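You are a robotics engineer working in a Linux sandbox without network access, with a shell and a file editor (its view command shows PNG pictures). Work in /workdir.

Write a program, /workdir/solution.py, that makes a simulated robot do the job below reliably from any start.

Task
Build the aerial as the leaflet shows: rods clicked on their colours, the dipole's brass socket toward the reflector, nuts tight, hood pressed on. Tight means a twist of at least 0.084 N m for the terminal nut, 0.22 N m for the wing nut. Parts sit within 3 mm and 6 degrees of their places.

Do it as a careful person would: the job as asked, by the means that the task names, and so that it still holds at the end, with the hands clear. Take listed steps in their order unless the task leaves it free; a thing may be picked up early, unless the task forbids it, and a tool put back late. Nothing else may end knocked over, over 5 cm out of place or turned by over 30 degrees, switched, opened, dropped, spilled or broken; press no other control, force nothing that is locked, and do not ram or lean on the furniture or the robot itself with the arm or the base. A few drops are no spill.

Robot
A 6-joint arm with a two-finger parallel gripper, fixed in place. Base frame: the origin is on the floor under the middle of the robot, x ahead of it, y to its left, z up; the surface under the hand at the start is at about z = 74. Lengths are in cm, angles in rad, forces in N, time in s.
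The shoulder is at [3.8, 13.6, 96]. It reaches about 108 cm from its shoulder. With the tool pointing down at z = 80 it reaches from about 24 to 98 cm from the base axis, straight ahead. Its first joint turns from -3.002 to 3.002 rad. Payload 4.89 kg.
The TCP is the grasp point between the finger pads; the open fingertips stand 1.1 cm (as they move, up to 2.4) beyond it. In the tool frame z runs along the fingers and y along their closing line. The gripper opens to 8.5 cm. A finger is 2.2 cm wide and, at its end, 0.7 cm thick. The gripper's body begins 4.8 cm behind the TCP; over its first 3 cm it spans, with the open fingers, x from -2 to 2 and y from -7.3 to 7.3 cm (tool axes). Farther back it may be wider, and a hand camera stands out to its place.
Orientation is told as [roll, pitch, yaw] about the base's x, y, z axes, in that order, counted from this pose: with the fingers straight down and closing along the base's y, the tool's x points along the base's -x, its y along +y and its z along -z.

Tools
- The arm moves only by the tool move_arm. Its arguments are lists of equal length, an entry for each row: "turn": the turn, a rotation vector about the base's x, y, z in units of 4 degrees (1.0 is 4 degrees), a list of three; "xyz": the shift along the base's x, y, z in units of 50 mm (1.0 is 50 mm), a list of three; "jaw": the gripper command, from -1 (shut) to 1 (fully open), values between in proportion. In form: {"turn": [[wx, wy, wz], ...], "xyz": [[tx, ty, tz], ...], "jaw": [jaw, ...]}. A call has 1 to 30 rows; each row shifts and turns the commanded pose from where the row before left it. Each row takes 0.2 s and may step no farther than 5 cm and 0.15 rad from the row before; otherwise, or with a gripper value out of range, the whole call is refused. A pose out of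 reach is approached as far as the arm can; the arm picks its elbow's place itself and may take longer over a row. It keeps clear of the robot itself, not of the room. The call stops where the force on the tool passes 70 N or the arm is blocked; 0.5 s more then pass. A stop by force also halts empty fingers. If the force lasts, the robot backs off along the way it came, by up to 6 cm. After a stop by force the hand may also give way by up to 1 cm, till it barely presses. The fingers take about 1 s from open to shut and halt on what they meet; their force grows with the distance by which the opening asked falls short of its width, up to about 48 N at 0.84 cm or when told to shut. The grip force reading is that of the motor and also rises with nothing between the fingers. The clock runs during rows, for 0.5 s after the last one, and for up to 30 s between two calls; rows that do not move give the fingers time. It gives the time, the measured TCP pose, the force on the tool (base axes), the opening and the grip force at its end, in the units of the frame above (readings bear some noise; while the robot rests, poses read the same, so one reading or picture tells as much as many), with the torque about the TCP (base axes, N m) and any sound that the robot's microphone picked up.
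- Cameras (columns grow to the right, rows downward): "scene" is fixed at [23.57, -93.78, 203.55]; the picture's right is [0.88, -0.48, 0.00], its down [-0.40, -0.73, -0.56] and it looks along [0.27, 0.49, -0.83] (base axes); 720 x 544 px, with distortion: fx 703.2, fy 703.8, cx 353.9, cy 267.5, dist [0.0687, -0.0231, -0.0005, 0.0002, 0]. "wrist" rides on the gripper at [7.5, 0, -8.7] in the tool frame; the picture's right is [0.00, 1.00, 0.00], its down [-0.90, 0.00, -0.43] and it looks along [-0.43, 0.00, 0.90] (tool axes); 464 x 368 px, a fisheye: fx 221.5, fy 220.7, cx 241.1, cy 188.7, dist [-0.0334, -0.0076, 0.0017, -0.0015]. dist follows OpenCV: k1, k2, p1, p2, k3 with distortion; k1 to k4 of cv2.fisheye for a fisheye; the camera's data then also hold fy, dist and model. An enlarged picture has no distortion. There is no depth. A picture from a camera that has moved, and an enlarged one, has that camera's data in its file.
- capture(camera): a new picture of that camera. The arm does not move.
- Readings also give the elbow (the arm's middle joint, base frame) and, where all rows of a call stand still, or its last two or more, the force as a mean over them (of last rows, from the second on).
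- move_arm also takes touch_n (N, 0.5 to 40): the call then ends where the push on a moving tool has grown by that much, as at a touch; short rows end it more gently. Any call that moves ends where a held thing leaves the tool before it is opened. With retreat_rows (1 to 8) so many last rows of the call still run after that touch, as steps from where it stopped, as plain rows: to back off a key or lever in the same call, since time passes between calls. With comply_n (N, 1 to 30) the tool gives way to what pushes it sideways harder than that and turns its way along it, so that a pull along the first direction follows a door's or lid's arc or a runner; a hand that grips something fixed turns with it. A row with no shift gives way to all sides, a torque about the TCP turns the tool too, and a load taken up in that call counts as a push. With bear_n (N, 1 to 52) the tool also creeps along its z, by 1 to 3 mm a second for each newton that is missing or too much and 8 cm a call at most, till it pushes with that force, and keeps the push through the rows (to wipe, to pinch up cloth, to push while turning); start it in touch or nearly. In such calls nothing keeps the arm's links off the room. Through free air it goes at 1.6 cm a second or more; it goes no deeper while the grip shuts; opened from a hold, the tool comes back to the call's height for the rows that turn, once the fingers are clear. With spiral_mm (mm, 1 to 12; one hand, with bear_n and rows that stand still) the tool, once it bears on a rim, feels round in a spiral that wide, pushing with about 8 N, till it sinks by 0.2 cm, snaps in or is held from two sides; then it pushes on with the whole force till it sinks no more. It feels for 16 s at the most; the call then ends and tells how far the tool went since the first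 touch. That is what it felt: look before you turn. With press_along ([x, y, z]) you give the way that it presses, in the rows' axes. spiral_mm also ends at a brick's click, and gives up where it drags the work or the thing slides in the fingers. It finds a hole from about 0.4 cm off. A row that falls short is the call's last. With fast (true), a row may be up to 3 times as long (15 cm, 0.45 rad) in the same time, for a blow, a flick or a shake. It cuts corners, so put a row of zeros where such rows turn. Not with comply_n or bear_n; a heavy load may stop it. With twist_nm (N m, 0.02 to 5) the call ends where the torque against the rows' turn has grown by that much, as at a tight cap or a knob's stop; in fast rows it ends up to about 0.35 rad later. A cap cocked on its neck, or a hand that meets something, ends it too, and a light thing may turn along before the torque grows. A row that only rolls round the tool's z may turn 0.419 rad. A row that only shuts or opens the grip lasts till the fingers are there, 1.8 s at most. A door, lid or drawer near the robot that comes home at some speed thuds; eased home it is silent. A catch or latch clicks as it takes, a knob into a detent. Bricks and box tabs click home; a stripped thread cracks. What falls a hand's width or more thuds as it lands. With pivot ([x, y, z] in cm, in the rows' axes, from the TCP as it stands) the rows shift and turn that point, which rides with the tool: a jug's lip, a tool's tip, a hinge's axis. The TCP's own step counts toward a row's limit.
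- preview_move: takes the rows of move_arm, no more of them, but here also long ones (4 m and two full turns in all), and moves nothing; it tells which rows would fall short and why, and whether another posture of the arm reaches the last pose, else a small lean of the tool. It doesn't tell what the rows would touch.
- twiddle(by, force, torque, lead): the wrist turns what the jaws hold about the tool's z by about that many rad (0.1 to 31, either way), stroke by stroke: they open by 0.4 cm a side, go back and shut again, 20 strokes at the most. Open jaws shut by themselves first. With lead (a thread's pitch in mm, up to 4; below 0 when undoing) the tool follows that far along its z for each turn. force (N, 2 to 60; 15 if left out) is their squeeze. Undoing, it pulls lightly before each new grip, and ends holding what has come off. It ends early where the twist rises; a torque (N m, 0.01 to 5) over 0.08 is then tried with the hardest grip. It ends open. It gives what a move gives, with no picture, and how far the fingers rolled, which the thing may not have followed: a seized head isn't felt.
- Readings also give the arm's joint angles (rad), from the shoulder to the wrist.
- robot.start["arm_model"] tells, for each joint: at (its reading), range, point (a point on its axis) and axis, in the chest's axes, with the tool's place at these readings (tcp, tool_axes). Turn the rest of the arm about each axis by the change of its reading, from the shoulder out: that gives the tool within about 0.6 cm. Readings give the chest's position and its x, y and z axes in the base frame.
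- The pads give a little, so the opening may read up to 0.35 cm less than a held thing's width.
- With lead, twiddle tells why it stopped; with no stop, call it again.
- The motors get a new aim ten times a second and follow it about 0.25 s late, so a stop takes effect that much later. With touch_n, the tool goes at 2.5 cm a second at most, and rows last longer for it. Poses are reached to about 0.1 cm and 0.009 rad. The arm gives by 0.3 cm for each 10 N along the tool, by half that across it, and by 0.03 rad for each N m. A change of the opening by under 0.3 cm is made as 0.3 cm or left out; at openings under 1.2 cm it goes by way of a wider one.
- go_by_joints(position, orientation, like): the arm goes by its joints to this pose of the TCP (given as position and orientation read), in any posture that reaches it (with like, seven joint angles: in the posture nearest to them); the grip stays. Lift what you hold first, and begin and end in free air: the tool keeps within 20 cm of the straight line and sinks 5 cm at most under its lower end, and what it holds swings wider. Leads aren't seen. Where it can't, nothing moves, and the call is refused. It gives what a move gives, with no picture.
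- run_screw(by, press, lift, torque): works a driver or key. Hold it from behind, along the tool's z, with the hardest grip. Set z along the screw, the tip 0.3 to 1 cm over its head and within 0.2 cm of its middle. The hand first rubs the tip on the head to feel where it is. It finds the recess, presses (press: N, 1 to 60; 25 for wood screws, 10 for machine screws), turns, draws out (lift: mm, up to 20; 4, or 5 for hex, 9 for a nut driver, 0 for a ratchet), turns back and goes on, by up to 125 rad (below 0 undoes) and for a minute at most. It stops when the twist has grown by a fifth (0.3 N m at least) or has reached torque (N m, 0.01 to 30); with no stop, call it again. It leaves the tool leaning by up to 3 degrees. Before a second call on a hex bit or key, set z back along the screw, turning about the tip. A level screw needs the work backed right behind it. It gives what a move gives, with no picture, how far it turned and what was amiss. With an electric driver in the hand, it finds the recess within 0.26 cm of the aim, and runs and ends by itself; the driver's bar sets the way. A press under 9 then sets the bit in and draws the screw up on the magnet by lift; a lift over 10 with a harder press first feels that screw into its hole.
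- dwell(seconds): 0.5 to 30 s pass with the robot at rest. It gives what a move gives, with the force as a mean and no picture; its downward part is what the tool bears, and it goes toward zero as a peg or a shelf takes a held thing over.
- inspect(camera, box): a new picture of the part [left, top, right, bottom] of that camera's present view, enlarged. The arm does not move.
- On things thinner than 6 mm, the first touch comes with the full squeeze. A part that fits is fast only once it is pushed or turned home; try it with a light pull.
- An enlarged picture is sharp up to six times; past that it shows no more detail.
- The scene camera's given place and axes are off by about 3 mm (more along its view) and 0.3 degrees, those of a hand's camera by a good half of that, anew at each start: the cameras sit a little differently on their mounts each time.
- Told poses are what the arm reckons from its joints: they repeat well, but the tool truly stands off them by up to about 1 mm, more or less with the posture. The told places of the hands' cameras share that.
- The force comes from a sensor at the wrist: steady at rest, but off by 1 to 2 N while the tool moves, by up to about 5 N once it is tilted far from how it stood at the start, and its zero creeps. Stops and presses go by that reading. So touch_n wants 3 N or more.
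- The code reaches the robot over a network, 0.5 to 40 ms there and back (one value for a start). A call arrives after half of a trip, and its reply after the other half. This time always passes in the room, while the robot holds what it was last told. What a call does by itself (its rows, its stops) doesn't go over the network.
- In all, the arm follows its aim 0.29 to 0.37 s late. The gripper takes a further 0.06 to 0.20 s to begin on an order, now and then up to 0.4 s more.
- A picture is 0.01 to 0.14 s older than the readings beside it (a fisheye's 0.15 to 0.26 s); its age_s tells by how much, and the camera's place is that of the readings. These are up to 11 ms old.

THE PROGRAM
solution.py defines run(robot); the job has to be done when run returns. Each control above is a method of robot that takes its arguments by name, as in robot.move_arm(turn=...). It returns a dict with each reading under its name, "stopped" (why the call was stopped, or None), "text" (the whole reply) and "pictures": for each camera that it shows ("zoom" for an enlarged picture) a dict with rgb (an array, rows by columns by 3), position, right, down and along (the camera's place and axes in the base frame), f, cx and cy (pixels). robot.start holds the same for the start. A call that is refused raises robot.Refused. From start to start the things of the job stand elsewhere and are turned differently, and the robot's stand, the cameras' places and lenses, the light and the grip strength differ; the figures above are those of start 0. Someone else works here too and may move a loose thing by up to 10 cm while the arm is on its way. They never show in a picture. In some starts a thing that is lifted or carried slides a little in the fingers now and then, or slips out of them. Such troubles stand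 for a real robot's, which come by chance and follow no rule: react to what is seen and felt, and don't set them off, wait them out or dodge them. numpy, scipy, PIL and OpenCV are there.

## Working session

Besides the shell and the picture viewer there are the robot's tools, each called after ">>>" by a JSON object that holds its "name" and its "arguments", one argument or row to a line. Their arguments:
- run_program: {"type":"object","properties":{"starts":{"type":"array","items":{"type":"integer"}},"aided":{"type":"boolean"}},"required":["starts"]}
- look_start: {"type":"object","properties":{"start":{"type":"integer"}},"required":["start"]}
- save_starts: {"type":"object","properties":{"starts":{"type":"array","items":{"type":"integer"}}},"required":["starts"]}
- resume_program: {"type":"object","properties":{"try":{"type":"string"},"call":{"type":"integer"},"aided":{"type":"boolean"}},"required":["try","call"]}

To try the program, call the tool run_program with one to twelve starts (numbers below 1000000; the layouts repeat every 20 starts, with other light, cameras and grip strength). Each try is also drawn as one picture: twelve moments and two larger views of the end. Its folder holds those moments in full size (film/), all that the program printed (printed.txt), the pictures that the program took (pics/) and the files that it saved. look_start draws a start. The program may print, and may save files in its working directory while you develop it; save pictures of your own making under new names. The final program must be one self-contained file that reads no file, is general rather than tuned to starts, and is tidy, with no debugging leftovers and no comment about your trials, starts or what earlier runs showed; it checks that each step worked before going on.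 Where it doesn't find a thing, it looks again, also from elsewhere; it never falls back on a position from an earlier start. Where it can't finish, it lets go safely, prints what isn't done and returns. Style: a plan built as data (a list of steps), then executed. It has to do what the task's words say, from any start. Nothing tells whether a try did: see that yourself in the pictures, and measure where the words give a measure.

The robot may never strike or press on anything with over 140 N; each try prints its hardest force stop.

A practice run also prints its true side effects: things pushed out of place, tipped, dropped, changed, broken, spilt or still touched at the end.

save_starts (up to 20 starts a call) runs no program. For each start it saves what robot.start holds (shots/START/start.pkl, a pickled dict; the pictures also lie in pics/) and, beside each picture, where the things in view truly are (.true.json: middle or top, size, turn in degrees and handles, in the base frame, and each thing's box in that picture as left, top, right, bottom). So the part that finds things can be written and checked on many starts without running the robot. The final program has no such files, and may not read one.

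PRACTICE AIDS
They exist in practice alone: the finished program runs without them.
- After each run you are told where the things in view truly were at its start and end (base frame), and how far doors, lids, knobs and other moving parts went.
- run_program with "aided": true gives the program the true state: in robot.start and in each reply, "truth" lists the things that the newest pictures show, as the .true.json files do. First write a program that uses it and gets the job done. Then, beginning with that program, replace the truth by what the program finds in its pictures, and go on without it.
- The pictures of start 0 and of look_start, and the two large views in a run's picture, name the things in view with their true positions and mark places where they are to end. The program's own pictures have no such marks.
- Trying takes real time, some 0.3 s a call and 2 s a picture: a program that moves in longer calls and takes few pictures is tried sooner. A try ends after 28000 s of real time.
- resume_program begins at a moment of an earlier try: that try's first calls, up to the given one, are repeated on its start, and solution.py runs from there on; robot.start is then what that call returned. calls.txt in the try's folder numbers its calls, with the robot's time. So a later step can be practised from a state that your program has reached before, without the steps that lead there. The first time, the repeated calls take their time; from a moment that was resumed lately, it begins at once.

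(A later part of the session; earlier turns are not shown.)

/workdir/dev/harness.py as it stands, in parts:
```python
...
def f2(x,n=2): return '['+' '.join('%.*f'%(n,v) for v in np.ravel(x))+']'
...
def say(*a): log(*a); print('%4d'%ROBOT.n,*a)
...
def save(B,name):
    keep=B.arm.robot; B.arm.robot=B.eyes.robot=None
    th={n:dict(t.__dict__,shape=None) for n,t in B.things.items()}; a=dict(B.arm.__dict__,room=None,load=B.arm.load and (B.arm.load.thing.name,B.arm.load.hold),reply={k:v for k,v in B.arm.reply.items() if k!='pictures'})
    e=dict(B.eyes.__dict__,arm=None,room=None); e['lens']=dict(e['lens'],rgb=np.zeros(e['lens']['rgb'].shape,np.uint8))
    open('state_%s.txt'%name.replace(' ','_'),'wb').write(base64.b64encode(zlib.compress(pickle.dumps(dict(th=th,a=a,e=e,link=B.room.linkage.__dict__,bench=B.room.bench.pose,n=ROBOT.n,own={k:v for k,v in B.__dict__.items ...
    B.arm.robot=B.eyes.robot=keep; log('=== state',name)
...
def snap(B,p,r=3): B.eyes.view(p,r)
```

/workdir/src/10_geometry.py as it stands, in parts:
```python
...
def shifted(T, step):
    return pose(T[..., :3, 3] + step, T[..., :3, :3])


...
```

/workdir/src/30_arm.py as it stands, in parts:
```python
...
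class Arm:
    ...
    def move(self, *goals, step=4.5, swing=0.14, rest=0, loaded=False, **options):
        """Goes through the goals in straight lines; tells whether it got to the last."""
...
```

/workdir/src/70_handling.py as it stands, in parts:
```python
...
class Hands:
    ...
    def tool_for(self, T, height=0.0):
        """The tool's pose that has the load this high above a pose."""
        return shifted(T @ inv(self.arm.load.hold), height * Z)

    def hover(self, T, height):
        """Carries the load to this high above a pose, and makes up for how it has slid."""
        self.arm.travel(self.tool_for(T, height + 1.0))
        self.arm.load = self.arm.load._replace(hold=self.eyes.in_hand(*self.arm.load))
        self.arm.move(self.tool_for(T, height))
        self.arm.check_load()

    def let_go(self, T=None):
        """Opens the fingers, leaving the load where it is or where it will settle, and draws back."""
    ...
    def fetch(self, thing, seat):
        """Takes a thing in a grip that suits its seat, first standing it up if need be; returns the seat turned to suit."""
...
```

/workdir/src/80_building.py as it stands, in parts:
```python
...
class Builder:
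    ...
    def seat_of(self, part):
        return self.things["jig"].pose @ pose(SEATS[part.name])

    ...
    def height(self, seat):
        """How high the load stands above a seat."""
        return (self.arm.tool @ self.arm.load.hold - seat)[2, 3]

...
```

```bash
cd /workdir; cat src/65_planning.py
```

```text
# ---------------------------------------------------------------- grips and moves

Pinch = namedtuple("Pinch", "frame half cost")
Grips = namedtuple("Grips", "tool width cost")
Move = namedtuple("Move", "hold width way_in way_out target")

PAD = 1.1
SPARE = 1.0
DROP = 0.15


def flat_pinch(axis, xs, ys, zs, cost=0.0):
    """A block of a thing that the pads may squeeze along an axis."""
    spans, axes = np.array([xs, ys, zs], float), rot(swing_onto(Y, axis))
    return [Pinch(pose(spans.mean(1), axes), np.abs((spans[:, 1] - spans[:, 0]) / 2 @ axes), cost)]


def tube_pinches(x, z, ys, ways, cost):
    """Ways to squeeze a tube that runs along y, on either side of the thing's middle."""
    return [Pinch(pose((x, s * np.mean(ys), z), rot(angle * Y) @ rot(np.pi / 2 * Z)), np.array([np.ptp(ys) / 2, 0.3, 0.05]), cost)
            for s in both(1) for angle in np.arange(ways) * np.pi / ways]


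def pinches_of(kind):
    if kind.endswith("rod"):
        return (flat_pinch(X, both(1.0), both(1.1), (0.1, 1.65)) + flat_pinch(Y, both(0.85), both(1.26), (-1.05, 1.65))
                + flat_pinch(Z, both(0.85), both(1.1), (-1.2, 1.8), 0.3) + tube_pinches(0, 1.2, (1.5, 6.2), 2, 0.8))
    return {
        "reflector": flat_pinch(X, both(0.9), both(11.8), (0.05, 0.75)) + flat_pinch(Z, both(0.85), both(11.8), (0, 0.8), 0.3),
        "wing nut": flat_pinch(Y, both(0.2), both(0.69), (0.05, 0.75)) + flat_pinch(X, both(1.85), both(0.18), (1.35, 1.45), 0.3)
        + flat_pinch(Z, both(1.0), both(0.15), (0, 1.68), 0.5),
        "dipole": flat_pinch(X, both(2.1), both(3.5), (0.1, 1.45)) + flat_pinch(Y, both(1.9), both(3.7), (0.1, 1.45), 0.4)
        + [p for ys in ((-9, -4), (4, 9)) for p in flat_pinch(X, both(1.8), ys, (0.85, 0.95), 0.3)]
        + [p for x in both(1.5) for p in tube_pinches(x, 0.9, (4, 9), 6, 0.8)],
        "balun": flat_pinch(X, both(0.9), both(0.45), (0.3, 1.1)) + flat_pinch(Y, both(0.7), both(0.65), (0.3, 1.1))
        + flat_pinch(X, both(1.2), both(2.8), (0, 0.16), 1.0),
        "nut": flat_pinch(Y, both(0.15), both(0.66), (0.05, 1.65)) + flat_pinch(Z, both(0.45), both(0.45), (0, 1.7), 0.6),
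        "hood": flat_pinch(X, both(2.1), both(3.6), (0.9, 2.8)) + flat_pinch(Y, both(2.0), both(3.7), (0.9, 2.8), 0.3)
        + flat_pinch(Z, both(2.0), both(3.6), (0, 2.9), 0.8),
    }[kind]


def pinch_grips(shape, pinch):
    """Grips on a pinch from all round its axis. Dear are those that cover little of it, barely reach it or lie off the middle."""
    width = 2 * pinch.half[1]
    patch = np.array([(x, 0, z) for x in spread(pinch.half[0], 0.2 if pinch.half[0] > 0.3 else 0.1) for z in spread(pinch.half[2], 0.1)])
    body = carry(inv(pinch.frame), np.concatenate([shape.outline, shape.skin[:, :3]]))
    beside = body[np.abs(np.abs(body[:, 1]) - width / 2 - 1.0) < 0.92]
    tools, covers, costs = [], [], []
    for axes in rot(np.radians(np.arange(0, 360, 5.0))[:, None] * Y):
        (x, _, z), (bx, _, bz) = (patch @ axes).T, (beside @ axes).T
        sides = np.linspace(-1, 1, 11 if pinch.cost > 0.7 else 31) * (x.max() + 0.9)
        ends = z.min() + np.arange(0.2, min(np.ptp(z) + 0.9, 3), 0.2 if x.max() > 2 else 0.1)
        side, end = np.array(list(itertools.product(sides, ends))).T[..., None]
        inside = np.minimum(PAD - np.abs(x - side), end - z)
        depth, covered = inside.max(-1), np.clip(inside / 0.45, 0, 1)
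        free = (np.maximum(np.abs(bx - side) - PAD, bz - end).min(-1, initial=1) > 0.2) & (depth > 0.19)
        middles = carry(pinch.frame, covered @ patch / np.maximum(covered.sum(-1, keepdims=True), 1e-6))[free]
        tools.append((pinch.frame @ pose(np.c_[side, 0 * side, end - fingertip(width)] @ axes.T, axes))[free])
        covers.append(covered.sum(-1)[free])
        costs.append(0.08 * np.linalg.norm(middles - shape.middle, axis=-1) + 0.1 / (np.minimum(depth[free], 0.6) - 0.12) - 0.2)
    tools, covers, costs = map(np.concatenate, (tools, covers, costs))
    shares = np.minimum(covers / np.minimum(covers.max(), 110), 1)
    keep = shares > 0.025
    tools = np.concatenate([tools[keep], tools[keep] @ pose(axes=rot(np.pi * Z))])
    return Grips(tools, np.full(len(tools), width), np.tile(pinch.cost + costs[keep] - 0.6 * np.log(shares[keep]), 2))


@functools.cache
def grips_of(kind):
    """All grips on a kind of thing, with the tool's pose in the thing's frame."""
    return Grips(*map(np.concatenate, zip(*(pinch_grips(SHAPES[kind], pinch) for pinch in pinches_of(kind)))))


def twins(kind, T):
    """The poses in which a thing is the same as in T."""
    count = {"nut": 12, "dipole": 1}.get(kind, 2)
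    return T @ pose(axes=rot(np.arange(count)[:, None] * 2 * np.pi / count * Z))


def spare(width):
    """The opening with which the fingers go round a thing of this width."""
    return min(width + SPARE, FULL_OPENING)


def tightness(gaps, least):
    """A cost that grows as a gap shrinks, and has no bound below the least."""
    return np.where(gaps < least, np.inf, 0.12 / np.maximum(gaps, least))


def by_width(widths, function):
    """Gathers function(which, width) over the sets of grips that have the same width."""
    result = np.zeros(len(widths))
    for width in np.unique(widths):
        result[widths == width] = function(widths == width, width)
    return result


def headroom(tools, widths):
    """How far hands stay above the bench, open or shut."""
    def lowest_ball(which, width):
        balls = np.concatenate([hand_balls(width), hand_balls(spare(width))])
        balls = balls[ConvexHull(balls[:, :3] * (1 + 0.05 * balls[:, 3:])).vertices]
        return (tools[which, 2, :3] @ balls[:, :3].T - balls[:, 3]).min(-1) + tools[which, 2, 3] - BENCH_Z
    return by_width(widths, lowest_ball)


def lean_cost(tools):
    upright = -tools[:, 2, 2]
    return np.where(upright > 0.35, 0.4 * (1 - upright) + 3 * np.maximum(0.6 - upright, 0), np.inf)


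def bench_cost(T, grips):
    """The cost of the hand's lean and of its nearness to the bench, for each grip on a thing in a pose."""
    costs = lean_cost(T[:3, :3] @ grips.tool[:, :3, :3])
    some = np.isfinite(costs)
    costs[some] += 0.3 * tightness(headroom(T @ grips.tool[some], grips.width[some]) + 0.1, 0.08)
    return costs


@functools.cache
def landings_of(kind):
    """The axes with which a thing may be let go on the bench; a wing nut, which would roll on its hub, is left to tip over."""
    return rot(np.array([0, 0.5, -0.5, 1.9, -1.9, 2.09, -2.09, np.pi])[:, None] * X) if kind == "wing nut" else rests_of(kind)


def landing_cost(kind, landing, grips):
    return bench_cost(laid(SHAPES[kind], np.zeros(3), landings_of(kind)[landing], DROP), grips)


@functools.cache
def righting_grips(kind, landing):
    """The best grips that stand a thing up after a landing: one for each side that the camera may be on."""
    grips, rest = grips_of(kind), max(rests_of(kind), key=lambda axes: axes[2] @ landings_of(kind)[landing][2])
    lying = laid(SHAPES[kind], np.zeros(3), rest)
    standing = np.flatnonzero(landings_of(kind)[:, 2, 2] > 0.8)
    costs = grips.cost + bench_cost(lying, grips) + np.min([landing_cost(kind, i, grips) for i in standing], 0)
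    sides = (lying[:3, :3] @ grips.tool[:, :3, 0].T)[::2].sum(0) > 0
    best = [np.flatnonzero(sides == side)[costs[sides == side].argmin()] for side in (False, True)]
    return [(grips.tool[i], grips.width[i], costs[i]) for i in best if np.isfinite(costs[i])]


class Planner:
    """Chooses how to grip a thing, how to get it out, and where to put it down if it can't go straight to its seat."""

    def __init__(self, room):
        self.room = room
        self.dice = np.random.default_rng(2)

    def reach_cost(self, tools):
        """The cost of the arm's posture at each tool pose and a little above it."""
        angles, fine, _ = self.room.linkage.solve(tools)
        fine &= self.room.linkage.solve(shifted(tools, 5 * Z))[1]
        return np.where(fine, 0.02 * angles[:, 5] ** 2 + 0.3 * (1 - np.sin(angles[:, 4])), np.inf)

    def room_cost(self, tools, widths, thing):
        """The cost of the gaps that open hands and the arm keep at these tool poses."""
        skip = (thing,)
        gaps = by_width(widths, lambda which, width: np.minimum(
            self.room.hand_gap(tools[which], spare(width), skip, bench=False),
            self.room.hand_gap(tools[which], width, skip, bench=False)))
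        return tightness(gaps, 0.13) + tightness(self.room.arm_gap(tools) - 1.0, 0.2)

    def shortlist(self, costs, count):
        """The cheapest entries and a sample of the dearer ones."""
        finite = np.flatnonzero(np.isfinite(costs))
        return finite[np.argsort(costs[finite] - 0.25 * self.dice.gumbel(size=len(finite)))[:count]]

    def reachable(self, thing):
        """The grips that the arm can bring to a thing without touching the bench, with the thing's pose for each."""
        grips = grips_of(thing.kind)
        poses = twins(thing.kind, thing.pose)[:6 if thing.kind == "nut" else 1]
        costs = np.array([grips.cost + bench_cost(T, grips) for T in poses])
        which, index = np.nonzero(np.isfinite(costs))
        tools = poses[which] @ grips.tool[index]
        return tools, Grips(grips.tool[index], grips.width[index], costs[which, index] + self.reach_cost(tools))

    def ways_out(self, thing):
        """Lists of shifts that get a thing clear, so that it can rise freely after the last; short ones come first."""
        skip, along = (thing,), unit(thing.pose[:3, 1] * [1, 1, 0])
        directions = [along, -along, *ring(1, 9, 12)]
        ways = [[3 * Z]] + [[3 * unit(Z + 0.6 * d)] for d in directions]
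        ways += [[lift * Z, lift * Z + length * d] for length in (2, 4, 7, 10, 14, 19) for lift in (0.6, 1.3) for d in directions]
        outline, found = carry(thing.pose, thing.shape.outline), []
        for way in ways:
            shifts, run = self.along(way + [way[-1] + 10 * Z])
            gaps = self.room.clearance(outline + shifts[:, None], 0.0, skip)
            if (gaps >= np.minimum(min(gaps[0], 0) - 0.1 + 0.2 * run, 0.5)).all():
                found.append(way)
            if len(found) >= 14:
                break
        return found

    @staticmethod
    def along(way):
        """Closely spaced shifts along a list of shifts, and the length gone at each."""
        stops = [np.zeros(3)] + list(way)
        shifts = np.concatenate([stops[:1]] + [np.linspace(a, b, 2 + int(np.linalg.norm(b - a) / 0.7))[1:]
                                               for a, b in zip(stops, stops[1:])])
        return shifts, np.r_[0, np.cumsum(np.linalg.norm(np.diff(shifts, axis=0), axis=1))]

    def clear_way(self, tool, opening, ways, skip):
        """The tool poses of the first of these lists of shifts that the hand can follow and rise from; None if none."""
        for way in ways:
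            tools = shifted(tool, self.along(way + [way[-1] + 3 * Z])[0])
            gaps = np.minimum(self.room.hand_gap(tools, opening, skip), self.room.arm_gap(tools) - 0.8)
            if gaps[1:].min() >= np.clip(gaps[0] - 0.3, 0.02, 0.25):
                return shifted(tool, np.array(way))
        return None

    def way_in(self, tool, width):
        """Where the open hand starts from to get to a grip, or goes to when it leaves it."""
        ways = [[length * unit(share * Z - (1 - share) * tool[:3, 2])] for length in (3.5, 7, 12) for share in (0, 0.5, 1)]
        return self.clear_way(tool, spare(width), ways, ())

    def complete(self, thing, tools, grips, target_for, limit=np.inf):
        """The cheapest of these grips for which there are ways in and out and a target."""
        some = self.shortlist(np.where(grips.cost < limit, grips.cost, np.inf), 1500)
        if not len(some):
            return None
        costs = grips.cost[some] + self.room_cost(tools[some], grips.width[some], thing)
        costs[costs > limit] = np.inf
        ranked = [i for i in np.r_[np.argsort(costs)[:8], self.shortlist(costs, 50)] if np.isfinite(costs[i])]
        ways = self.ways_out(thing) if ranked else []
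        for i in some[ranked] if ways else []:
            load, width = Load(thing, inv(grips.tool[i])), grips.width[i]
            way_in = self.way_in(tools[i], width)
            way_out = None if way_in is None else self.clear_way(tools[i], width, ways, (thing,))
            target = None if way_out is None else target_for(load, width, way_out[-1])
            if target is not None:
                self.cost = costs[some == i][0]
                return Move(load.hold, width, [way_in[0], tools[i]], list(way_out), target)
        return None

    def to_seat(self, thing, seat):
        """A move that takes a thing in an upright hand to its seat; None if there is none."""
        tools, grips = self.reachable(thing)
        grips = grips._replace(cost=grips.cost + np.hypot(*grips.tool[:, :2, 3].T) * (4 if thing.kind.endswith("nut") else 0.15))
        keep = self.shortlist(np.where(grips.tool[:, 2, 2] < -0.9999, grips.cost, np.inf), 60 if thing.kind == "nut" else 400)
        tools, grips = tools[keep], Grips(*(column[keep] for column in grips))
        if not len(keep):
            return None
        seats = twins(thing.kind, seat)
        costs = np.array([self.reach_cost(T @ grips.tool) + self.room_cost(T @ grips.tool, grips.width, thing) for T in seats])

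        def best_seat(load, width, start):
            i = np.abs(grips.tool - inv(load.hold)).sum((1, 2)).argmin()
            T = seats[costs[:, i].argmin()]
            return T if self.room.route(start, shifted(T @ grips.tool[i], 3 * Z), width, load) is not None else None
        return self.complete(thing, tools, grips._replace(cost=grips.cost + costs.min(0)), best_seat)

    def to_bench(self, thing, limit=np.inf):
        """A move that puts a thing on a bare spot, as nearly upright as a grip within the limit of cost allows; else None."""
        tools, grips = self.reachable(thing)
        ups = landings_of(thing.kind)[:, 2, 2]
        all_costs = np.array([grips.cost + landing_cost(thing.kind, i, grips) for i in range(len(ups))])
        for landing in np.argsort(all_costs.min(1, initial=9) - 2 * ups - 20 * np.digitize(ups, (-0.8, 0.8))):
            costs = all_costs[landing]
            spots = functools.cache(lambda: self.spots(thing, landing))
            move = self.complete(thing, tools, grips._replace(cost=costs), lambda *held: self.best_spot(*spots(), *held), limit)
            if move is not None:
                return move
        return None if limit == np.inf else self.to_bench(thing)

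    def spot_for(self, load, tool, width):
        """A bare spot for what the hand holds, with the landing that is nearest to how it hangs; None if there is none."""
        load.thing.pose = tool @ load.hold
        landing = np.argmax(landings_of(load.thing.kind)[:, 2] @ load.thing.pose[2, :3])
        return self.best_spot(*self.spots(load.thing, landing), load, width, tool)

    def spots(self, thing, landing):
        """Poses on the bench for a landing, and their costs: cheap is what is roomy, near by and handy for the next grip."""
        room, base, shape = self.room, self.room.linkage.base, thing.shape
        places = carry(room.bench.pose, [(x, y, 0) for x in spread(BENCH_HALF[0], 3) for y in spread(BENCH_HALF[1], 3)])
        radii = np.linalg.norm((places - base)[:, :2], axis=1)
        places = places[(radii > 34) & (radii < 78) & (room.inland(places) > 7)]
        axes = rot(spread(np.pi, np.pi / 6)[:, None] * Z) @ landings_of(thing.kind)[landing]
        poses = laid(shape, np.repeat(places, len(axes), 0), np.tile(axes, (len(places), 1, 1)))
        marks = carry(poses, shape.middle + np.linspace(-1, 1, 5)[:, None] * shape.high[1] * Y).reshape(-1, 3)
        free = np.min([t.distance(marks, 12) for t in room.others(thing)] + [room.off_site(marks) + 2, room.inland(marks) + 2], 0)
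        middles = at(poses, shape.middle)
        costs = 20 * tightness(free.reshape(-1, 5).min(-1) - 2.5, 1.5) + 0.012 * np.linalg.norm(middles - thing.middle(), axis=1)
        costs += np.square((np.linalg.norm((middles - base)[:, :2], axis=1) - 56) / 35)
        some = self.shortlist(costs, 700)
        poses, costs = poses[some], costs[some]
        onward = [cost + self.reach_cost(poses @ tool) + 6 * self.room_cost(poses @ tool, np.full(len(some), width), thing)
                  for tool, width, cost in righting_grips(thing.kind, landing) if len(some)]
        return poses, costs + (np.min(onward, 0) if onward else 0)

    def best_spot(self, poses, costs, load, width, start):
        tools = poses @ inv(load.hold)
        costs = costs + self.reach_cost(tools)
        some = self.shortlist(costs, 150)
        if not len(some):
            return None
        costs = costs[some] + 6 * self.room_cost(tools[some], np.full(len(some), width), load.thing)
        for i in some[np.argsort(costs)[:min(np.isfinite(costs).sum(), 4)]]:
            if self.room.route(start, shifted(tools[i], 2 * Z), width, load) is not None:
                return poses[i]
        return None

    def in_the_way(self, thing):
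        """A loose part whose removal would let a thing be moved; None if there is none."""
        near = [t for t in self.room.others(thing) if not t.built and t.kind not in FLAT]
        outline = carry(thing.pose, thing.shape.outline)
        near = sorted((t for t in near if t.distance(outline, 9).min() < 8), key=lambda t: t.distance(outline, 9).min())[:3]
        for group in [[t] for t in near] + [near] * (len(near) > 1):
            rest = copy.copy(self.room)
            rest.things = {name: t for name, t in self.room.things.items() if t not in group}
            if Planner(rest).to_bench(thing) is not None:
                return group[0]
        return None
```

```bash
cd /workdir; for f in dev/harness.py dev/mk.sh dev/s1.py dev/s2.py dev/l.sh dev/z.py dev/two.sh dev/t14.py dev/lib.py; do echo "#### $f"; cat $f; done; ls runs
```

```text
#### dev/harness.py


# ======================= development harness (not part of the solution)
import pickle,base64,zlib,time,traceback
def f2(x,n=2): return '['+' '.join('%.*f'%(n,v) for v in np.ravel(x))+']'
def lean(T): return np.degrees(np.arccos(np.clip(-T[2,2],-1,1)))
def tilt_of(T): return np.degrees(np.arccos(np.clip(T[2,2],-1,1)))
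LOG=open('log.txt','w')
def log(*a): print('%4d'%ROBOT.n,*a,file=LOG,flush=True)
def say(*a): log(*a); print('%4d'%ROBOT.n,*a)
class Spy:
    def __init__(s,robot,n=0): s.r=robot; s.n=n; s.start=robot.start; s.Refused=robot.Refused; s.truth=[]; s.ops=s.op=[]
    def __getattr__(s,name):
        f=getattr(s.r,name)
        def call(**k):
            r=f(**k); s.n+=1; s.ops=(s.ops+[r.get('opening')])[-4:]; s.op=s.ops; s.truth=r.get('truth') or s.truth
            o={a:b for a,b in k.items() if a not in('turn','xyz','jaw','camera','box')}
            t=r.get('text',''); extra=[l for l in t.split('\n') if any(w in l.lower() for w in('sound','click','thud','crack','stopp','rolled','sank','sink','spiral','first touch','reach'))]
            if name!='inspect' and (o and o!={'touch_n':5} and name!='dwell' or r.get('stopped') or extra) and 'position' in r:
                log('   ',name,o,len(k.get('jaw',[])),'p',f2(r['position']),'F',f2(r['wrist_force'],1),'M',f2(r['moment']),'op',r['opening'],(r.get('stopped') or '').split(';')[0].replace('the force on the tool changed by as much as was asked','touch'),' | '.join(e for e in extra if not e.startswith('stopped'))[:400])
            return r
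        return call
def trace(cls,name,show):
    f=getattr(cls,name)
    def g(s,*a,**k):
        pre=show(s,*a) if show else None
        r=f(s,*a,**k)
        if pre: pre(r)
        return r
    setattr(cls,name,g)
def rel(A,B,axes=np.eye(3),c=(0,0,0)): return f2((at(A,c)-at(B,c))@axes)+f2(np.degrees(rotvec(A[:3,:3]@B[:3,:3].T))@axes,1)
NAMES={'reflector bar':'reflector','balun board':'balun','wing nut':'wing nut','folded dipole':'dipole','terminal nut':'nut','weather hood':'hood'}
def vs(t,T):
    c=[x for x in ROBOT.truth if 'size' in x and (NAMES.get(x['name'])==t.kind or x['name']=='director rod' and t.kind.endswith('rod') and abs(x['size'][1]-ROD_LENGTHS[t.kind[:-4]])<.1)]
    if not c or T is None: return ''
    m=at(T,t.shape.middle); x=min(c,key=lambda x:np.linalg.norm(m-x['centre'])); return 'ERR %s tilt %d/%d'%(f2(m-x['centre']),round(tilt_of(T)),x['tilt'])
trace(Eyes,'study',lambda s,t,*a:lambda r:log('study',t.name,r,*(() if t.pose is None else (f2(t.middle(),1),'tilt %d lift %.2f'%(tilt_of(t.pose),lowest(t.shape,t.pose)),vs(t,t.pose)))))
trace(Eyes,'identify',lambda s,*a:lambda r:log('identify missing',[n for n,t in s.room.things.items() if t.pose is None]))
trace(Eyes,'in_hand',lambda s,t,H:lambda r:log('  in_hand',t.name,'near',rel(s.last[0],s.arm.tool@H,s.arm.tool[:3,:3],t.shape.middle),'%.2f'%s.last[1],'far',rel(s.last[2],s.arm.tool@H,s.arm.tool[:3,:3],t.shape.middle),'%.2f'%s.last[3],vs(t,s.arm.tool@r)))
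trace(Hands,'pick',lambda s,t,m:(log('pick',t.name,'w%.2f lean %d/%d'%(m.width,lean(m.way_in[1]),lean(m.target@inv(m.hold))),'hold',f2(at(m.hold,t.shape.middle)),'out',f2((m.way_out[-1]-m.way_in[1])[:3,3],1),'to',f2(m.target[:3,3],1),'tilt %d'%tilt_of(m.target)),lambda r:log('  gripped',s.arm.gripped))[1])
_init=Setback.__init__
Setback.__init__=lambda s,*a:(say('SETBACK',*a,'op',ROBOT.op),_init(s,*a))[1]
def save(B,name):
    keep=B.arm.robot; B.arm.robot=B.eyes.robot=None
    th={n:dict(t.__dict__,shape=None) for n,t in B.things.items()}; a=dict(B.arm.__dict__,room=None,load=B.arm.load and (B.arm.load.thing.name,B.arm.load.hold),reply={k:v for k,v in B.arm.reply.items() if k!='pictures'})
    e=dict(B.eyes.__dict__,arm=None,room=None); e['lens']=dict(e['lens'],rgb=np.zeros(e['lens']['rgb'].shape,np.uint8))
    open('state_%s.txt'%name.replace(' ','_'),'wb').write(base64.b64encode(zlib.compress(pickle.dumps(dict(th=th,a=a,e=e,link=B.room.linkage.__dict__,bench=B.room.bench.pose,n=ROBOT.n,own={k:v for k,v in B.__dict__.items() if k not in('things','room','arm','eyes','planner','hands')})))))
    B.arm.robot=B.eyes.robot=keep; log('=== state',name)
def restore(robot,blob):
    d=pickle.loads(zlib.decompress(base64.b64decode(blob))); B=Builder.__new__(Builder); robot.n=d['n']; B.__dict__.update(d['own'])
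    B.things={n:Thing(n,t['kind']) for n,t in d['th'].items()}
    for n,t in d['th'].items(): B.things[n].__dict__.update({k:v for k,v in t.items() if k!='shape'})
    L=Linkage.__new__(Linkage); L.__dict__.update(d['link']); B.room=Room(L,B.things); B.room.bench.pose=d['bench']
    B.arm=Arm.__new__(Arm); B.arm.__dict__.update(d['a'],robot=robot,room=B.room); l=B.arm.load; B.arm.load=l and Load(B.things[l[0]],l[1])
    B.eyes=Eyes.__new__(Eyes); B.eyes.__dict__.update(d['e'],robot=robot,arm=B.arm,room=B.room)
    B.planner=Planner(B.room); B.hands=Hands(B.arm,B.eyes,B.planner); return B
def run(robot):
    global ROBOT
    ROBOT=Spy(robot); B=restore(ROBOT,STATE) if STATE else Builder(ROBOT)
    script(B)
def retry(B,f,*a):
    for k in range(4):
        try: B.hands.free(); return f(*a)
        except Setback: pass
    raise RuntimeError('gave up')
def height(B,seat): return (B.arm.tool@B.arm.load.hold-seat)[:3,3]
def snap(B,p,r=3): B.eyes.view(p,r)
#### dev/mk.sh
#!/bin/bash
# mk.sh script.py [state file]: builds a development solution.py; prints the call to resume from
cd /workdir; cat src/*.py dev/harness.py $1 > solution.py
if [ -n "$2" ]; then echo "STATE='$(cat $2)'" >> solution.py; python3 -c "
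import pickle,zlib,base64;print('resume at call',pickle.loads(zlib.decompress(base64.b64decode(open('$2').read())))['n'])"; else echo "STATE=None" >> solution.py; fi
python3 -m py_compile solution.py
#### dev/s1.py
def script(B):
    T=B.things; a=B.arm; H=B.hands
    retry(B,B.find,T['jig']); save(B,'found')
    retry(B,B.clear,T['jig']); save(B,'clear')
    def go():
        B.seat=seat=H.fetch(T['reflector'],B.seat_of(T['reflector'])); H.hover(seat,2.2)
    retry(B,go); save(B,'refl'); seat=B.seat
    a.move(H.tool_for(seat,-.05),step=.2,touch_n=4); say(f2(height(B,seat)))
    if height(B,seat)[2]>.3: a.move(a.aim,rest=9,bear_n=8,spiral_mm=4); say(f2(height(B,seat)),a.reply['text'][-500:])
    H.let_go(seat); T['reflector'].built=True; snap(B,seat[:3,3]); save(B,'refl done')
    def go():
        B.seat=seat=H.fetch(T['wing nut'],B.seat_of(T['wing nut'])); H.hover(seat,1.4)
    retry(B,go); save(B,'wing')
#### dev/s2.py
def script(B):
    T=B.things; a=B.arm; H=B.hands; seat=B.seat; w=T['wing nut']
    a.move(H.tool_for(seat,.3),step=.15,touch_n=3); say(f2(height(B,seat)))
    a.move(turned(a.aim,-2*Z,seat[:3,3]),bear_n=4); say(f2(height(B,seat)))
    z=a.aim; a.move(shifted(a.aim,.4*Z),step=.1,touch_n=6); say('pull',f2(height(B,seat)))
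    P=a.tool@a.load.hold; a.load=None; w.built=True; a.set_jaws(4.7)
    F=pose(seat[:3,3]+2.8*Z,P[:3,:3]@TOOL_DOWN); F=min((F@pose(axes=rot(k*np.pi*Z)) for k in (0,1)),key=lambda F:abs(B.room.linkage.solve(F)[0][5]-.4))
    a.move(shifted(a.aim,2*Z),pose(F[:3,3]+3*Z,a.aim[:3,:3]),pose(F[:3,3]+3*Z,F[:3,:3]),F); a.set_jaws(1.7); snap(B,seat[:3,3])
    say(B.spin_wing_nut(seat),a.torque)
    w.pose=pose(seat[:3,3],a.tool[:3,:3]@TOOL_DOWN@rot(.49*Z)); a.set_jaws(4.7); a.move(shifted(a.aim,4*Z)); snap(B,seat[:3,3]); save(B,'wing done')
    d=T['dipole']; B.seat=seat=H.fetch(d,B.seat_of(d)); H.hover(seat,1.6); save(B,'dipole')
    a.move(H.tool_for(seat,-.05),step=.2,touch_n=4); say(f2(height(B,seat)))
    for k in range(8): a.move(shifted(a.aim,-.2*Z),loaded=True,rest=1); say(f2(height(B,seat)),a.force)
    a.move(H.tool_for(seat,0)); H.let_go(seat); snap(B,seat[:3,3],6)
#### dev/l.sh
#!/bin/bash
# l.sh [lines] [run]: tail of a run's log, without the routine put-down lines
R=${2:-$(ls -d /workdir/runs/* | tail -1)}; grep -v "{'touch_n': 3} 8 \|  gripped " $R/log.txt | tail -${1:-30} | cut -c1-${W:-230}
#### dev/z.py
# z.py run cols scale calls... : montage of the zoom pictures of these calls (a-b ranges allowed)
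import sys,glob; sys.path.insert(0,'/workdir/dev'); from mont import mont
run=sys.argv[1] if sys.argv[1]!='-' else sorted(glob.glob('/workdir/runs/*'))[-1]
F=sorted(glob.glob(run+'/pics/*zoom.png'),key=lambda f:int(f.split('/')[-1].split('_')[0]))
D=dict(zip([int(l.split()[0]) for l in open(run+'/calls.txt') if l.split()[-1]=='inspect'][-len(F):],F)); sel=[]
for a in sys.argv[4:]:
    lo,hi=map(int,(a.split('-')*2)[:2]); sel+=[n for n in D if lo<=n<=hi]
mont([D[n] for n in sel],int(sys.argv[2]),float(sys.argv[3]),'/workdir/tmp/m1.png',[str(n) for n in sel])
#### dev/two.sh
#!/bin/bash
# two.sh script runs... : halves on two cpus
S=$1; shift; A=("$@"); n=$(( (${#A[@]}+1)/2 ))
timeout 560 python3 $S "${A[@]:0:$n}" > tmp/a.txt 2>&1 &
timeout 560 python3 $S "${A[@]:$n}" > tmp/b.txt 2>&1; wait; cat tmp/a.txt tmp/b.txt
#### dev/t14.py
# dry run of the planner over a whole build
exec(open('/workdir/dev/lib.py').read())
for run in sys.argv[1:]:
    room=state_room(run) if run.endswith(".txt") else offline_room(run); P=Planner(room); TH=room.things; jig=TH['jig']; t0=time.time(); out=[]
    def desc(m,th): return 'c%.1f w%.1f l%d/%d o%d'%(P.cost,m.width,lean(m.way_in[1]),lean(m.target@inv(m.hold)),gap(m.way_in[1],m.way_out[-1])[0])
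    def aside(th,depth=0):
        m=P.to_bench(th,2.4)
        if m is None:
            b=P.in_the_way(th); s='BLOCKED by %s '%(b and b.name)
            return s+(aside(b,1)+' then '+aside(th,1) if b and not depth else '')
        s='[%d>%d %s]'%(tilt_of(th.pose),tilt_of(m.target),desc(m,th)); th.pose=m.target; return s
    for n in list(SEATS)[1:]:
        if room.off_site(carry(TH[n].pose,TH[n].shape.outline)).min()<1: out.append('clear '+n+aside(TH[n]))
    for n in SEATS:
        th=TH[n]; s=n[:6]
        for k in range(4):
            m=P.to_seat(th,jig.pose@pose(SEATS[n]))
            if m: s+=(' '+desc(m,th))*int(P.cost>1.3); break
            s+=aside(th)
        else: s+=' FAILED'
        th.pose=jig.pose@pose(SEATS[n]); th.built=True; out.append(s)
    print(run[-2:],int(time.time()-t0),'; '.join(out),flush=True)
#### dev/lib.py
import os; os.environ["OMP_NUM_THREADS"]=os.environ["OPENBLAS_NUM_THREADS"]="1"
import glob,pickle,json,time,sys,os
sys.path.insert(0,'/workdir/dev')
exec(''.join(open(f).read()+'\n\n' for f in sorted(glob.glob('/workdir/src/*.py'))))
from mont import mont
import meas
def loadset(run):
    d=pickle.load(open(run+'/meta.pkl','rb')); F=sorted(glob.glob(run+'/pics/*zoom.png'),key=lambda f:int(os.path.basename(f).split('_')[0]))
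    d['views']=[View(meas.load(f),m['tool'],m['opening']) for f,m in zip(F,d['meta'])]
    for v,m in zip(d['views'],d['meta']): v.tag=m['tag']
    px=np.concatenate([v.small.reshape(-1,3)[::7] for v in d['views'] if v.tag=='survey' or v.tag[0]=='wide']).astype(float)
    L=np.log(px+4); a=L[:,1]-L[:,0]; b=L[:,1]-L[:,2]; m=(a>.22)&(b>-.02)&(a+2*b>.4)&(a<.7)
    d['gains']=BENCH_GREEN/np.median(px[m],0)
    for v in d['views']: v.adjust(pose(),d['gains'])
    return d
def draw(v,things,scale=1,known=()):
    im=cv2.resize(v.rgb[...,::-1].copy(),None,fx=scale,fy=scale,interpolation=cv2.INTER_CUBIC)
    im=(255*(im/255.)**.75).astype(np.uint8)
    for t in things:
        if t.pose is None: continue
        dep=v.expect([k for k in list(things)+list(known) if k is not t and k.pose is not None])[0].ravel()
        P,n,w=contour(t.shape,t.pose,v,dep)
        for p,ww in zip(v.project(P)[0],w): cv2.circle(im,tuple(int(x) for x in (p+.5)*scale-.5+.5),1 if scale>1 else 0,(255,0,255) if ww>.3 else (255,255,0),-1)
    return im
NAMES={'reflector bar':'reflector','balun board':'balun','wing nut':'wing nut','folded dipole':'dipole','terminal nut':'nut','weather hood':'hood','narrow board':'board','short batten':'short batten','long batten':'long batten','leaflet':'leaflet'}
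def kind_of(t):
    if t['name']=='director rod': return {round(l,1):c+' rod' for c,l in ROD_LENGTHS.items()}[t['size'][1]]
    return NAMES.get(t['name'])
def tilt_of(T): return np.degrees(np.arccos(np.clip(T[2,2],-1,1)))
ORDER=['jig','leaflet','board','long batten','short batten','dipole']+[c+' rod' for c in ROD_LENGTHS]+['reflector','hood','balun','nut','nut','wing nut']
def surveyed(run,quiet=True):
    d=loadset(run); V=[v for v in d['views'] if v.tag=='survey']; n=int(run.split('start')[1])%20
    B=Thing('bench'); B.pose=bench_in([pickle.load(open(f'/workdir/shots/{n}/start.pkl','rb'))['pictures']['scene']]+[v.picture for v in V])
    dice=np.random.default_rng(0); known=[B]
    allowed=lambda P:(BENCH_HALF-np.abs(carry(inv(B.pose),P)[...,:2])).min(-1)>0
    for k in ORDER:
        t0=time.time(); th=Thing(k); S=Search(th,V,known,dice); T=S.run(allowed)
        if T is None: print(k,'none'); continue
        th.pose=T; q=S.quality(T); known.append(th)
        tr=sorted([t for t in d['truth'] if kind_of(t)==k],key=lambda t:np.linalg.norm(t['centre']-th.middle())); th.truth=tr[0] if tr else None
        bad=tr and (np.linalg.norm(th.middle()-tr[0]['centre'])>.7+(k=='leaflet') or abs(tilt_of(T)-tr[0]['tilt'])>15)
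        if bad or not quiet: print('%-13s q %.2f seen %.1f tilt %3.0f lift %.1f t %.1f'%(k,*q,tilt_of(T),lowest(th.shape,T),time.time()-t0),(th.middle()-tr[0]['centre']).round(1) if tr else th.middle().round(1),tr[0]['tilt'] if tr else '')
    d['known']=known; return d
def fitted(run):
    d=loadset(run); f=pickle.load(open(run+'/fit.pkl','rb')); d['known']=[]; d['C']=f['C']
    for k,T,tr in f['known']:
        th=Thing(k); th.pose=T; th.truth=tr; d['known'].append(th)
    for v in d['views']: v.adjust(f['C'],d['gains'])
    return d
def asmeas(v): return dict(position=v.eye,right=v.camera[:3,0],down=v.camera[:3,1],along=v.camera[:3,2],f=v.f,cx=v.centre[0],cy=v.centre[1],bgr=v.rgb[...,::-1].copy())
def closeups(d,name,which='tight',k=0):
    i=[i for i,t in enumerate(d['parts']) if kind_of(t)==name][k]
    return [v for v in d['views'] if v.tag==(which,i)],d['parts'][i]
def load2(run):
    d=pickle.load(open(run+'/meta2.pkl','rb')); F=sorted(glob.glob(run+'/pics/*zoom.png'),key=lambda f:int(os.path.basename(f).split('_')[0]))
    d['views']=[View(meas.load(f),m['tool'],m['opening']) for f,m in zip(F,d['meta'])]
    for v,m in zip(d['views'],d['meta']): v.tag=m['tag']; v.adjust(d['C'],d['gains'])
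    d['B']=Thing('bench'); d['B'].pose=d['bench']; d['things']={}
    for n,T in d['poses'].items():
        th=Thing(n,'nut' if n.startswith('nut') else n); th.pose=T; d['things'][n]=th
    return d
def truth_of(d,th,T=None):
    T=th.pose if T is None else T
    tr=[t for t in d['truth'] if kind_of(t)==th.kind]
    if not tr or T is None: return None
    return min(tr,key=lambda t:np.linalg.norm(t['centre']-at(T,th.shape.middle)))
def offline_eyes(d):
    room=Room(None,{n:Thing(n,'nut' if n.startswith('nut') else n) for n in d['poses']}); room.bench.pose=d['bench']
    E=Eyes.__new__(Eyes); E.room=room; E.dice=np.random.default_rng(1); E.gains=d['gains']; E.correction=d['C']; return E
def offline_room(run):
    d=pickle.load(open(run+'/meta2.pkl','rb')); G=pickle.load(open(run+'/gt.pkl','rb'))
    st=pickle.load(open('/workdir/shots/%d/start.pkl'%(int(run.split('start')[1])%20),'rb'))
    N={'nut 1':'first nut','nut 2':'second nut'}
    room=Room(Linkage(st),{N.get(n,n):Thing(N.get(n,n),'nut' if n in N else n) for n in G}); room.bench.pose=d['bench']
    for n,T in G.items(): room.things[N.get(n,n)].pose=T
    return room
def lean(T): return np.degrees(np.arccos(-T[2,2].clip(-1,1)))
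def state_room(path):
    import zlib,base64
    d=pickle.loads(zlib.decompress(base64.b64decode(open(path).read()))); T={n:Thing(n,t['kind']) for n,t in d['th'].items()}
    for n,t in d['th'].items(): T[n].__dict__.update({k:v for k,v in t.items() if k!='shape'})
    L=Linkage.__new__(Linkage); L.__dict__.update(d['link']); room=Room(L,T); room.bench.pose=d['bench']; return room
def zooms(run):
    F=sorted(glob.glob(run+'/pics/*zoom.png'),key=lambda f:int(f.split('/')[-1].split('_')[0]))
    return dict(zip([int(l.split()[0]) for l in open(run+'/calls.txt') if l.split()[-1]=='inspect'][-len(F):],F))
def state_of(path):
    import zlib,base64
    return pickle.loads(zlib.decompress(base64.b64decode(open(path).read())))
def replay(run,state):
    """offline Eyes of a saved state, and a function that gives the views of a range of calls"""
    d=state_of(run+'/state_%s.txt'%state if '/' not in state else state); room=state_room(run+'/state_%s.txt'%state if '/' not in state else state)
    E=Eyes.__new__(Eyes); E.__dict__.update(d['e'],room=room); D=zooms(run)
    def views(a,b=None,opening=8.53):
        out=[]
        for n in D:
            if a<=n<=(b or a):
                p=meas.load(D[n]); v=View(p,camera_of(p)@inv(E.mount),opening); v.adjust(E.correction,E.gains); v.n=n; out.append(v)
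        return out
    return E,room.things,views
def show(ims,cols=3,out='/workdir/tmp/m1.png'):
    while len(ims)%cols: ims=ims+[0*ims[0]]
    cv2.imwrite(out,np.vstack([np.hstack(ims[i:i+cols]) for i in range(0,len(ims),cols)]))
002_start1
003_start0
004_start0
005_start0
006_start0
007_start0
008_start0
009_start0
010_start0
011_start0
012_start0
013_start0
014_start0
015_start0
016_start0
017_start0
018_start14
018_start5
019_start20
019_start21
019_start22
019_start23
019_start24
019_start26
019_start27
019_start28
019_start29
019_start30
019_start31
019_start32
020_start31
021_start20
021_start31
022_start20
022_start31
023_start41
023_start42
023_start43
023_start44
023_start46
023_start47
023_start48
023_start49
023_start50
023_start51
024_start20
025_start20
026_start20
027_start42
028_start42
029_start42
030_start42
031_start42
```

View /workdir/start0/pics/000_scene.png

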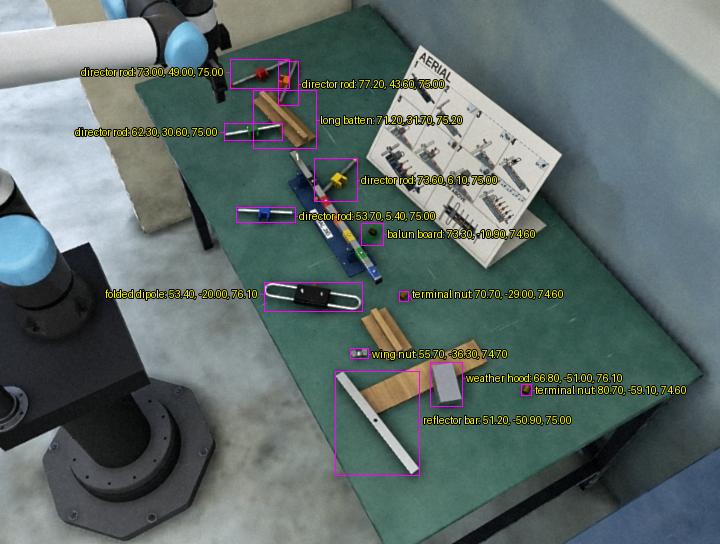

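```bash
cd /workdir; ls runs/031_start42 runs/031_start42/film; W=260 dev/l.sh 90 runs/031_start42
```

```text
runs/031_start42:
calls.txt
film
film.png
log.txt
pics
printed.txt
solution.py
state_dipole.txt
state_wing_done.txt

runs/031_start42/film:
00_265s.png
01_279s.png
02_313s.png
03_330s.png
04_349s.png
05_387s.png
06_408s.png
07_452s.png
08_477s.png
09_504s.png
10_563s.png
11_563s.png
 323 [0.01 0.01 0.65]
 324     move_arm {'bear_n': 4} 15 p [61.04 12.42 84.56] F [1.8 5.7 4.4] M [0.06 -0.07 0.06] op 3.72  
 324 [-0.03 0.16 0.63]
 325     move_arm {'touch_n': 6} 4 p [61.04 12.41 84.56] F [2.5 4.2 0.2] M [0.01 0.07 0.01] op 3.72 stopped in row 4: touch 
 325 pull [-0.03 0.15 0.63]
 330     move_arm {'twist_nm': 0.25} 6 p [61.22 12.58 83.59] F [1.8 0.6 0.7] M [0.02 -0.01 0.03] op 1.63  
 334     move_arm {'twist_nm': 0.25} 10 p [61.21 12.59 83.61] F [1.5 0.8 0.5] M [-0.05 -0.03 0.00] op 1.67  
 338     move_arm {'twist_nm': 0.25} 10 p [61.22 12.59 83.59] F [2.0 0.9 0.5] M [-0.02 0.00 0.01] op 1.67  
 342     move_arm {'twist_nm': 0.25} 10 p [61.23 12.59 83.60] F [1.1 0.8 0.2] M [0.00 0.00 0.02] op 1.73  
 346     move_arm {'twist_nm': 0.25} 10 p [61.23 12.60 83.61] F [2.2 0.7 0.4] M [-0.02 0.04 0.02] op 1.73  
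 350     move_arm {'twist_nm': 0.25} 10 p [61.23 12.61 83.61] F [0.5 -1.2 0.4] M [-0.01 -0.02 0.05] op 1.77  
 354     move_arm {'twist_nm': 0.25} 10 p [61.24 12.61 83.61] F [0.0 -0.2 0.1] M [-0.04 -0.03 0.03] op 1.67  
 358     move_arm {'twist_nm': 0.25} 10 p [61.22 12.59 83.61] F [0.0 -0.4 0.2] M [0.00 0.03 -0.02] op 1.67  
 362     move_arm {'twist_nm': 0.25} 10 p [61.23 12.59 83.59] F [0.7 0.1 0.2] M [-0.03 -0.05 0.03] op 1.67  
 366     move_arm {'twist_nm': 0.25} 10 p [61.23 12.63 83.62] F [1.7 0.1 0.1] M [0.11 -0.01 0.04] op 1.73  
 370     move_arm {'twist_nm': 0.25} 10 p [61.24 12.60 83.60] F [1.5 1.0 0.7] M [-0.04 0.03 0.03] op 1.73  
 374     move_arm {'twist_nm': 0.25} 10 p [61.25 12.59 83.60] F [-0.3 -2.8 0.5] M [0.00 0.01 0.19] op 1.73 stopped in row 10: the torque grew by the amount asked 
 376     move_arm {'twist_nm': 0.25} 2 p [61.24 12.60 83.60] F [0.0 -1.1 0.4] M [0.09 0.00 0.38] op 1.73  
 380     move_arm {'twist_nm': 0.25} 10 p [61.20 12.65 83.59] F [-0.2 0.3 0.0] M [0.02 0.03 0.01] op 1.52 stopped in row 4: the torque grew by the amount asked 
 382     move_arm {'twist_nm': 0.25} 8 p [61.15 12.66 83.56] F [0.3 0.1 0.2] M [-0.04 0.04 -0.01] op 1.6 stopped in row 3: the torque grew by the amount asked 
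 384     move_arm {'twist_nm': 0.25} 8 p [61.09 12.69 83.56] F [-0.8 0.0 0.4] M [0.03 0.07 -0.01] op 1.6 stopped in row 3: the torque grew by the amount asked 
 386     move_arm {'twist_nm': 0.25} 6 p [61.06 12.71 83.56] F [0.1 0.3 0.8] M [0.02 0.03 0.02] op 1.6 stopped in row 2: the torque grew by the amount asked 
 388     move_arm {'twist_nm': 0.25} 6 p [60.75 12.69 83.52] F [-7.9 -2.1 1.8] M [0.08 0.12 0.17] op 1.88 stopped in row 3: the torque grew by the amount asked 
 389 True [0.09 0.2  0.39]
 392 === state wing done
 401 study dipole True [74.5 -35.1 76.1] tilt 0 lift -0.02 ERR [-0.01 0.05 0.01] tilt 0/0
 401 pick dipole w4.20 lean 0/0 hold [2.58 0.50 1.29] out [0.0 0.0 3.0] to [61.2 5.0 80.0] tilt 0
 409   in_hand dipole near [-0.07 -0.10 -0.00][-0.0 -0.1 0.0] 0.55 far [-0.07 -0.10 -0.00][-0.0 -0.4 0.0] 0.56 ERR [-0.01 -0.01 -0.06] tilt 0/0
 410 === state dipole
 411     move_arm {'touch_n': 4} 9 p [63.81 5.10 82.32] F [-0.1 -0.3 0.3] M [0.02 0.05 -0.02] op 4.2 stopped in row 9: touch 
 411 [0.01 -0.01 0.15]
 412 [0.02 -0.02 0.14] [-1.7 -0.5  5.5]
 413 [0.02 -0.02 0.14] [-2.5  0.2 10.2]
 414 [0.02 -0.02 0.13] [-3.4  0.6 14.2]
 415 [0.02 -0.02 0.12] [-3.8  0.5 17.2]
 416 [0.02 -0.03 0.04] [-8.3  0.8 25.1]
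 417 [0.02 -0.02 0.03] [-9.   1.7 29.7]
 418 [0.02 -0.02 0.03] [-7.4  1.2 30.4]
 419 [0.02 -0.02 0.02] [-6.   0.8 31.4]
```

```bash
cd /workdir; cat > dev/s3.py <<'E'
def script(B):
    T=B.things; a=B.arm; H=B.hands; seat=B.seat
    say(B.room.linkage.limits)
    a.move(H.tool_for(seat,-.05),step=.2,touch_n=4); say(f2(height(B,seat)))
    a.move(H.tool_for(seat,-1.2),step=.15,touch_n=40); say(f2(height(B,seat)),a.force,a.reply['text'],[k for k in a.reply])
    a.move(H.tool_for(seat,0),loaded=True,rest=2); say(f2(height(B,seat)),a.force)
    for k in range(12): a.move(shifted(a.aim,.1*Z),loaded=True,rest=2); say(f2(height(B,seat)),a.force,a.reply.get('sound'))
    a.move(H.tool_for(seat,-.05),step=.2,touch_n=4); say(f2(height(B,seat)))
    a.move(a.aim,rest=14,bear_n=45); say(f2(height(B,seat)),a.force,a.reply['text'])
    a.move(H.tool_for(seat,0),loaded=True,rest=2); say(f2(height(B,seat)),a.force)
    H.let_go(seat); T['dipole'].built=True; snap(B,seat[:3,3],6); save(B,'dipole done')
    b=T['balun']; B.seat=seat=H.fetch(b,B.seat_of(b)); H.hover(seat,1.45); save(B,'balun')
    a.move(H.tool_for(seat,-.05),step=.2,touch_n=4); say(f2(height(B,seat)))
    snap(B,seat[:3,3],4)
    if height(B,seat)[2]>.3: a.move(a.aim,rest=9,bear_n=8,spiral_mm=4); say(f2(height(B,seat)),a.reply['text'][-500:])
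    H.let_go(seat); b.built=True; snap(B,seat[:3,3],4); save(B,'balun done')
    n=T['first nut']; B.seat=seat=H.fetch(n,B.seat_of(n)); H.hover(seat,1.3); save(B,'nut')
E
dev/mk.sh dev/s3.py runs/031_start42/state_dipole.txt
```

```text
resume at call 410
```

>>> {"name": "resume_program", "arguments": {
  "try": "031_start42",
  "call": 410,
  "aided": true
}}

```text
start 42: the program ran to its end; ended at 654 s after 83 calls; force stops 0; side effects: wj terminal is still touched; picture: runs/032_start42/film.png
truly, at the start (base frame, cm): reflector bar middle [43.0, -41.6, 75.0], turned -178.0 degrees; balun board middle [86.3, -29.4, 74.6], turned -152.0 degrees; wing nut middle [47.5, -22.8, 74.7], turned 133.0 degrees; folded dipole middle [62.4, -31.6, 76.1], turned 40.0 degrees; terminal nut middle [49.4, -29.5, 74.6], turned -51.0 degrees; terminal nut middle [51.7, -10.0, 74.6], turned 105.0 degrees; weather hood middle [61.4, -55.3, 75.4], turned 109.0 degrees; director rod middle [46.5, 13.1, 75.0], turned -90.0 degrees; director rod middle [44.7, 24.5, 75.0], turned -93.0 degrees; director rod middle [62.1, 18.4, 75.0], turned 147.0 degrees; director rod middle [54.1, 3.3, 75.0], turned -151.0 degrees; director rod middle [61.8, 45.4, 75.0], turned -125.0 degrees; short batten middle [56.2, -35.1, 75.2], turned -93.0 degrees; narrow board middle [58.3, -46.8, 74.4], turned -90.0 degrees
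truly, at the end (base frame, cm): reflector bar middle [61.3, 12.8, 79.8], turned -90.0 degrees; balun board middle [61.3, 5.0, 82.7], turned -90.0 degrees; wing nut middle [61.3, 12.8, 81.7], turned 29.0 degrees; folded dipole middle [61.3, 5.5, 81.0], turned -90.0 degrees; terminal nut middle [59.2, 5.0, 84.2], turned -168.0 degrees; terminal nut middle [47.9, -14.0, 74.8], turned 135.0 degrees; director rod middle [45.2, 43.0, 75.5], turned 165.0 degrees; director rod middle [44.7, 24.5, 75.0], turned -93.0 degrees; director rod middle [68.5, 28.1, 75.5], turned 165.0 degrees; director rod middle [44.9, 1.0, 75.5], turned 15.0 degrees; director rod middle [61.8, 45.4, 75.0], turned -125.0 degrees; leaflet middle [84.4, 4.0, 87.3], turned -84.0 degrees; long batten middle [55.9, 28.6, 75.2], turned -86.0 degrees; short batten middle [56.2, -35.1, 75.2], turned -93.0 degrees
 410 [[-2.79706  2.79706]
 [-1.48806  1.78477]
 [ 0.20491  2.69234]
 [-0.98192  4.59475]
 [-2.79706  2.79706]
 [-2.88433  2.88433]]
 411 [-0.00 -0.03 0.14]
 412 [-0.00 -0.00 0.02] [-6.9  1.1 29.8] t: 554.7
position: [63.8, 5.09, 82.19]
orientation: [-0.004, 0.004, -0.002]
wrist_force: [-6.9, 1.1, 29.8]
moment: [-0.06, 0.02, 0.04]
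opening: 4.2
grasp_force: 41.4
joint angles: [-0.143, 0.461, 0.0, 1.895, 2.353, 1.576, -0.141]
elbow: [24.8, -2.01, 134.1]
joints allow a turn about the tool's z of: [3.142, -2.793]
chest position: [-0.06, -0.0, 95.99]
chest axes: [[1.0, 0.0, 0.0009], [0.0, 1.0, 0.0], [-0.0009, 0.0, 1.0]]
heard: snap ['stopped', 'text', 't', 'position', 'orientation', 'wrist_force', 'moment', 'opening', 'grasp_force', 'joint angles', 'elbow', "joints allow a turn about the tool's z of", 'chest position', 'chest axes', 'heard', 'truth', 'pictures']
 413 [-0.00 -0.00 0.02] [-6.   1.3 29.5]
 414 [0.01 -0.00 0.02] [-7.9  1.3 28.6] None
 415 [0.00 -0.01 0.02] [-5.9  1.  25.3] None
 416 [0.00 -0.01 0.01] [-8.2  1.2 26.9] None
 417 [0.00 -0.01 0.01] [-8.1  1.1 25.3] None
 418 [0.00 -0.01 0.01] [-6.3  0.4 20.8] None
 419 [0.00 -0.01 0.01] [-4.2  0.5 16.9] None
 420 [0.00 -0.01 0.01] [-4.   0.4 14.9] None
 421 [0.00 -0.01 0.01] [-3.4  0.5 12.6] None
 422 [0.00 -0.01 0.01] [-2.5  0.1 10. ] None
 423 [0.00 -0.01 0.01] [-1.8  0.   7.9] None
 424 [0.01 -0.01 0.01] [-1.2  0.2  5.4] None
 425 [0.01 -0.01 0.01] [-0.5 -0.3  3. ] None
 426 [0.01 -0.01 0.01]
 427 [0.02 -0.01 -0.08] [-11.3   1.1  43.7] t: 574.6
position: [63.81, 5.08, 82.1]
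orientation: [0.0, 0.0, 0.0]
wrist_force: [-11.3, 1.1, 43.7]
mean force: [-9.84, 0.83, 39.43]
moment: [0.04, 0.27, -0.09]
opening: 4.2
grasp_force: 41.7
joint angles: [-0.145, 0.463, 0.0, 1.897, 2.358, 1.571, -0.145]
elbow: [24.81, -1.98, 134.0]
joints allow a turn about the tool's z of: [3.142, -2.793]
chest position: [-0.11, 0.0, 95.98]
chest axes: [[1.0, 0.0, 0.0012], [0.0, 1.0, 0.0], [-0.0012, 0.0, 1.0]]
 428 [0.01 -0.01 -0.07] [-8.4 -1.1 39.6]
 450 [0.01 -0.01 0.11]
```

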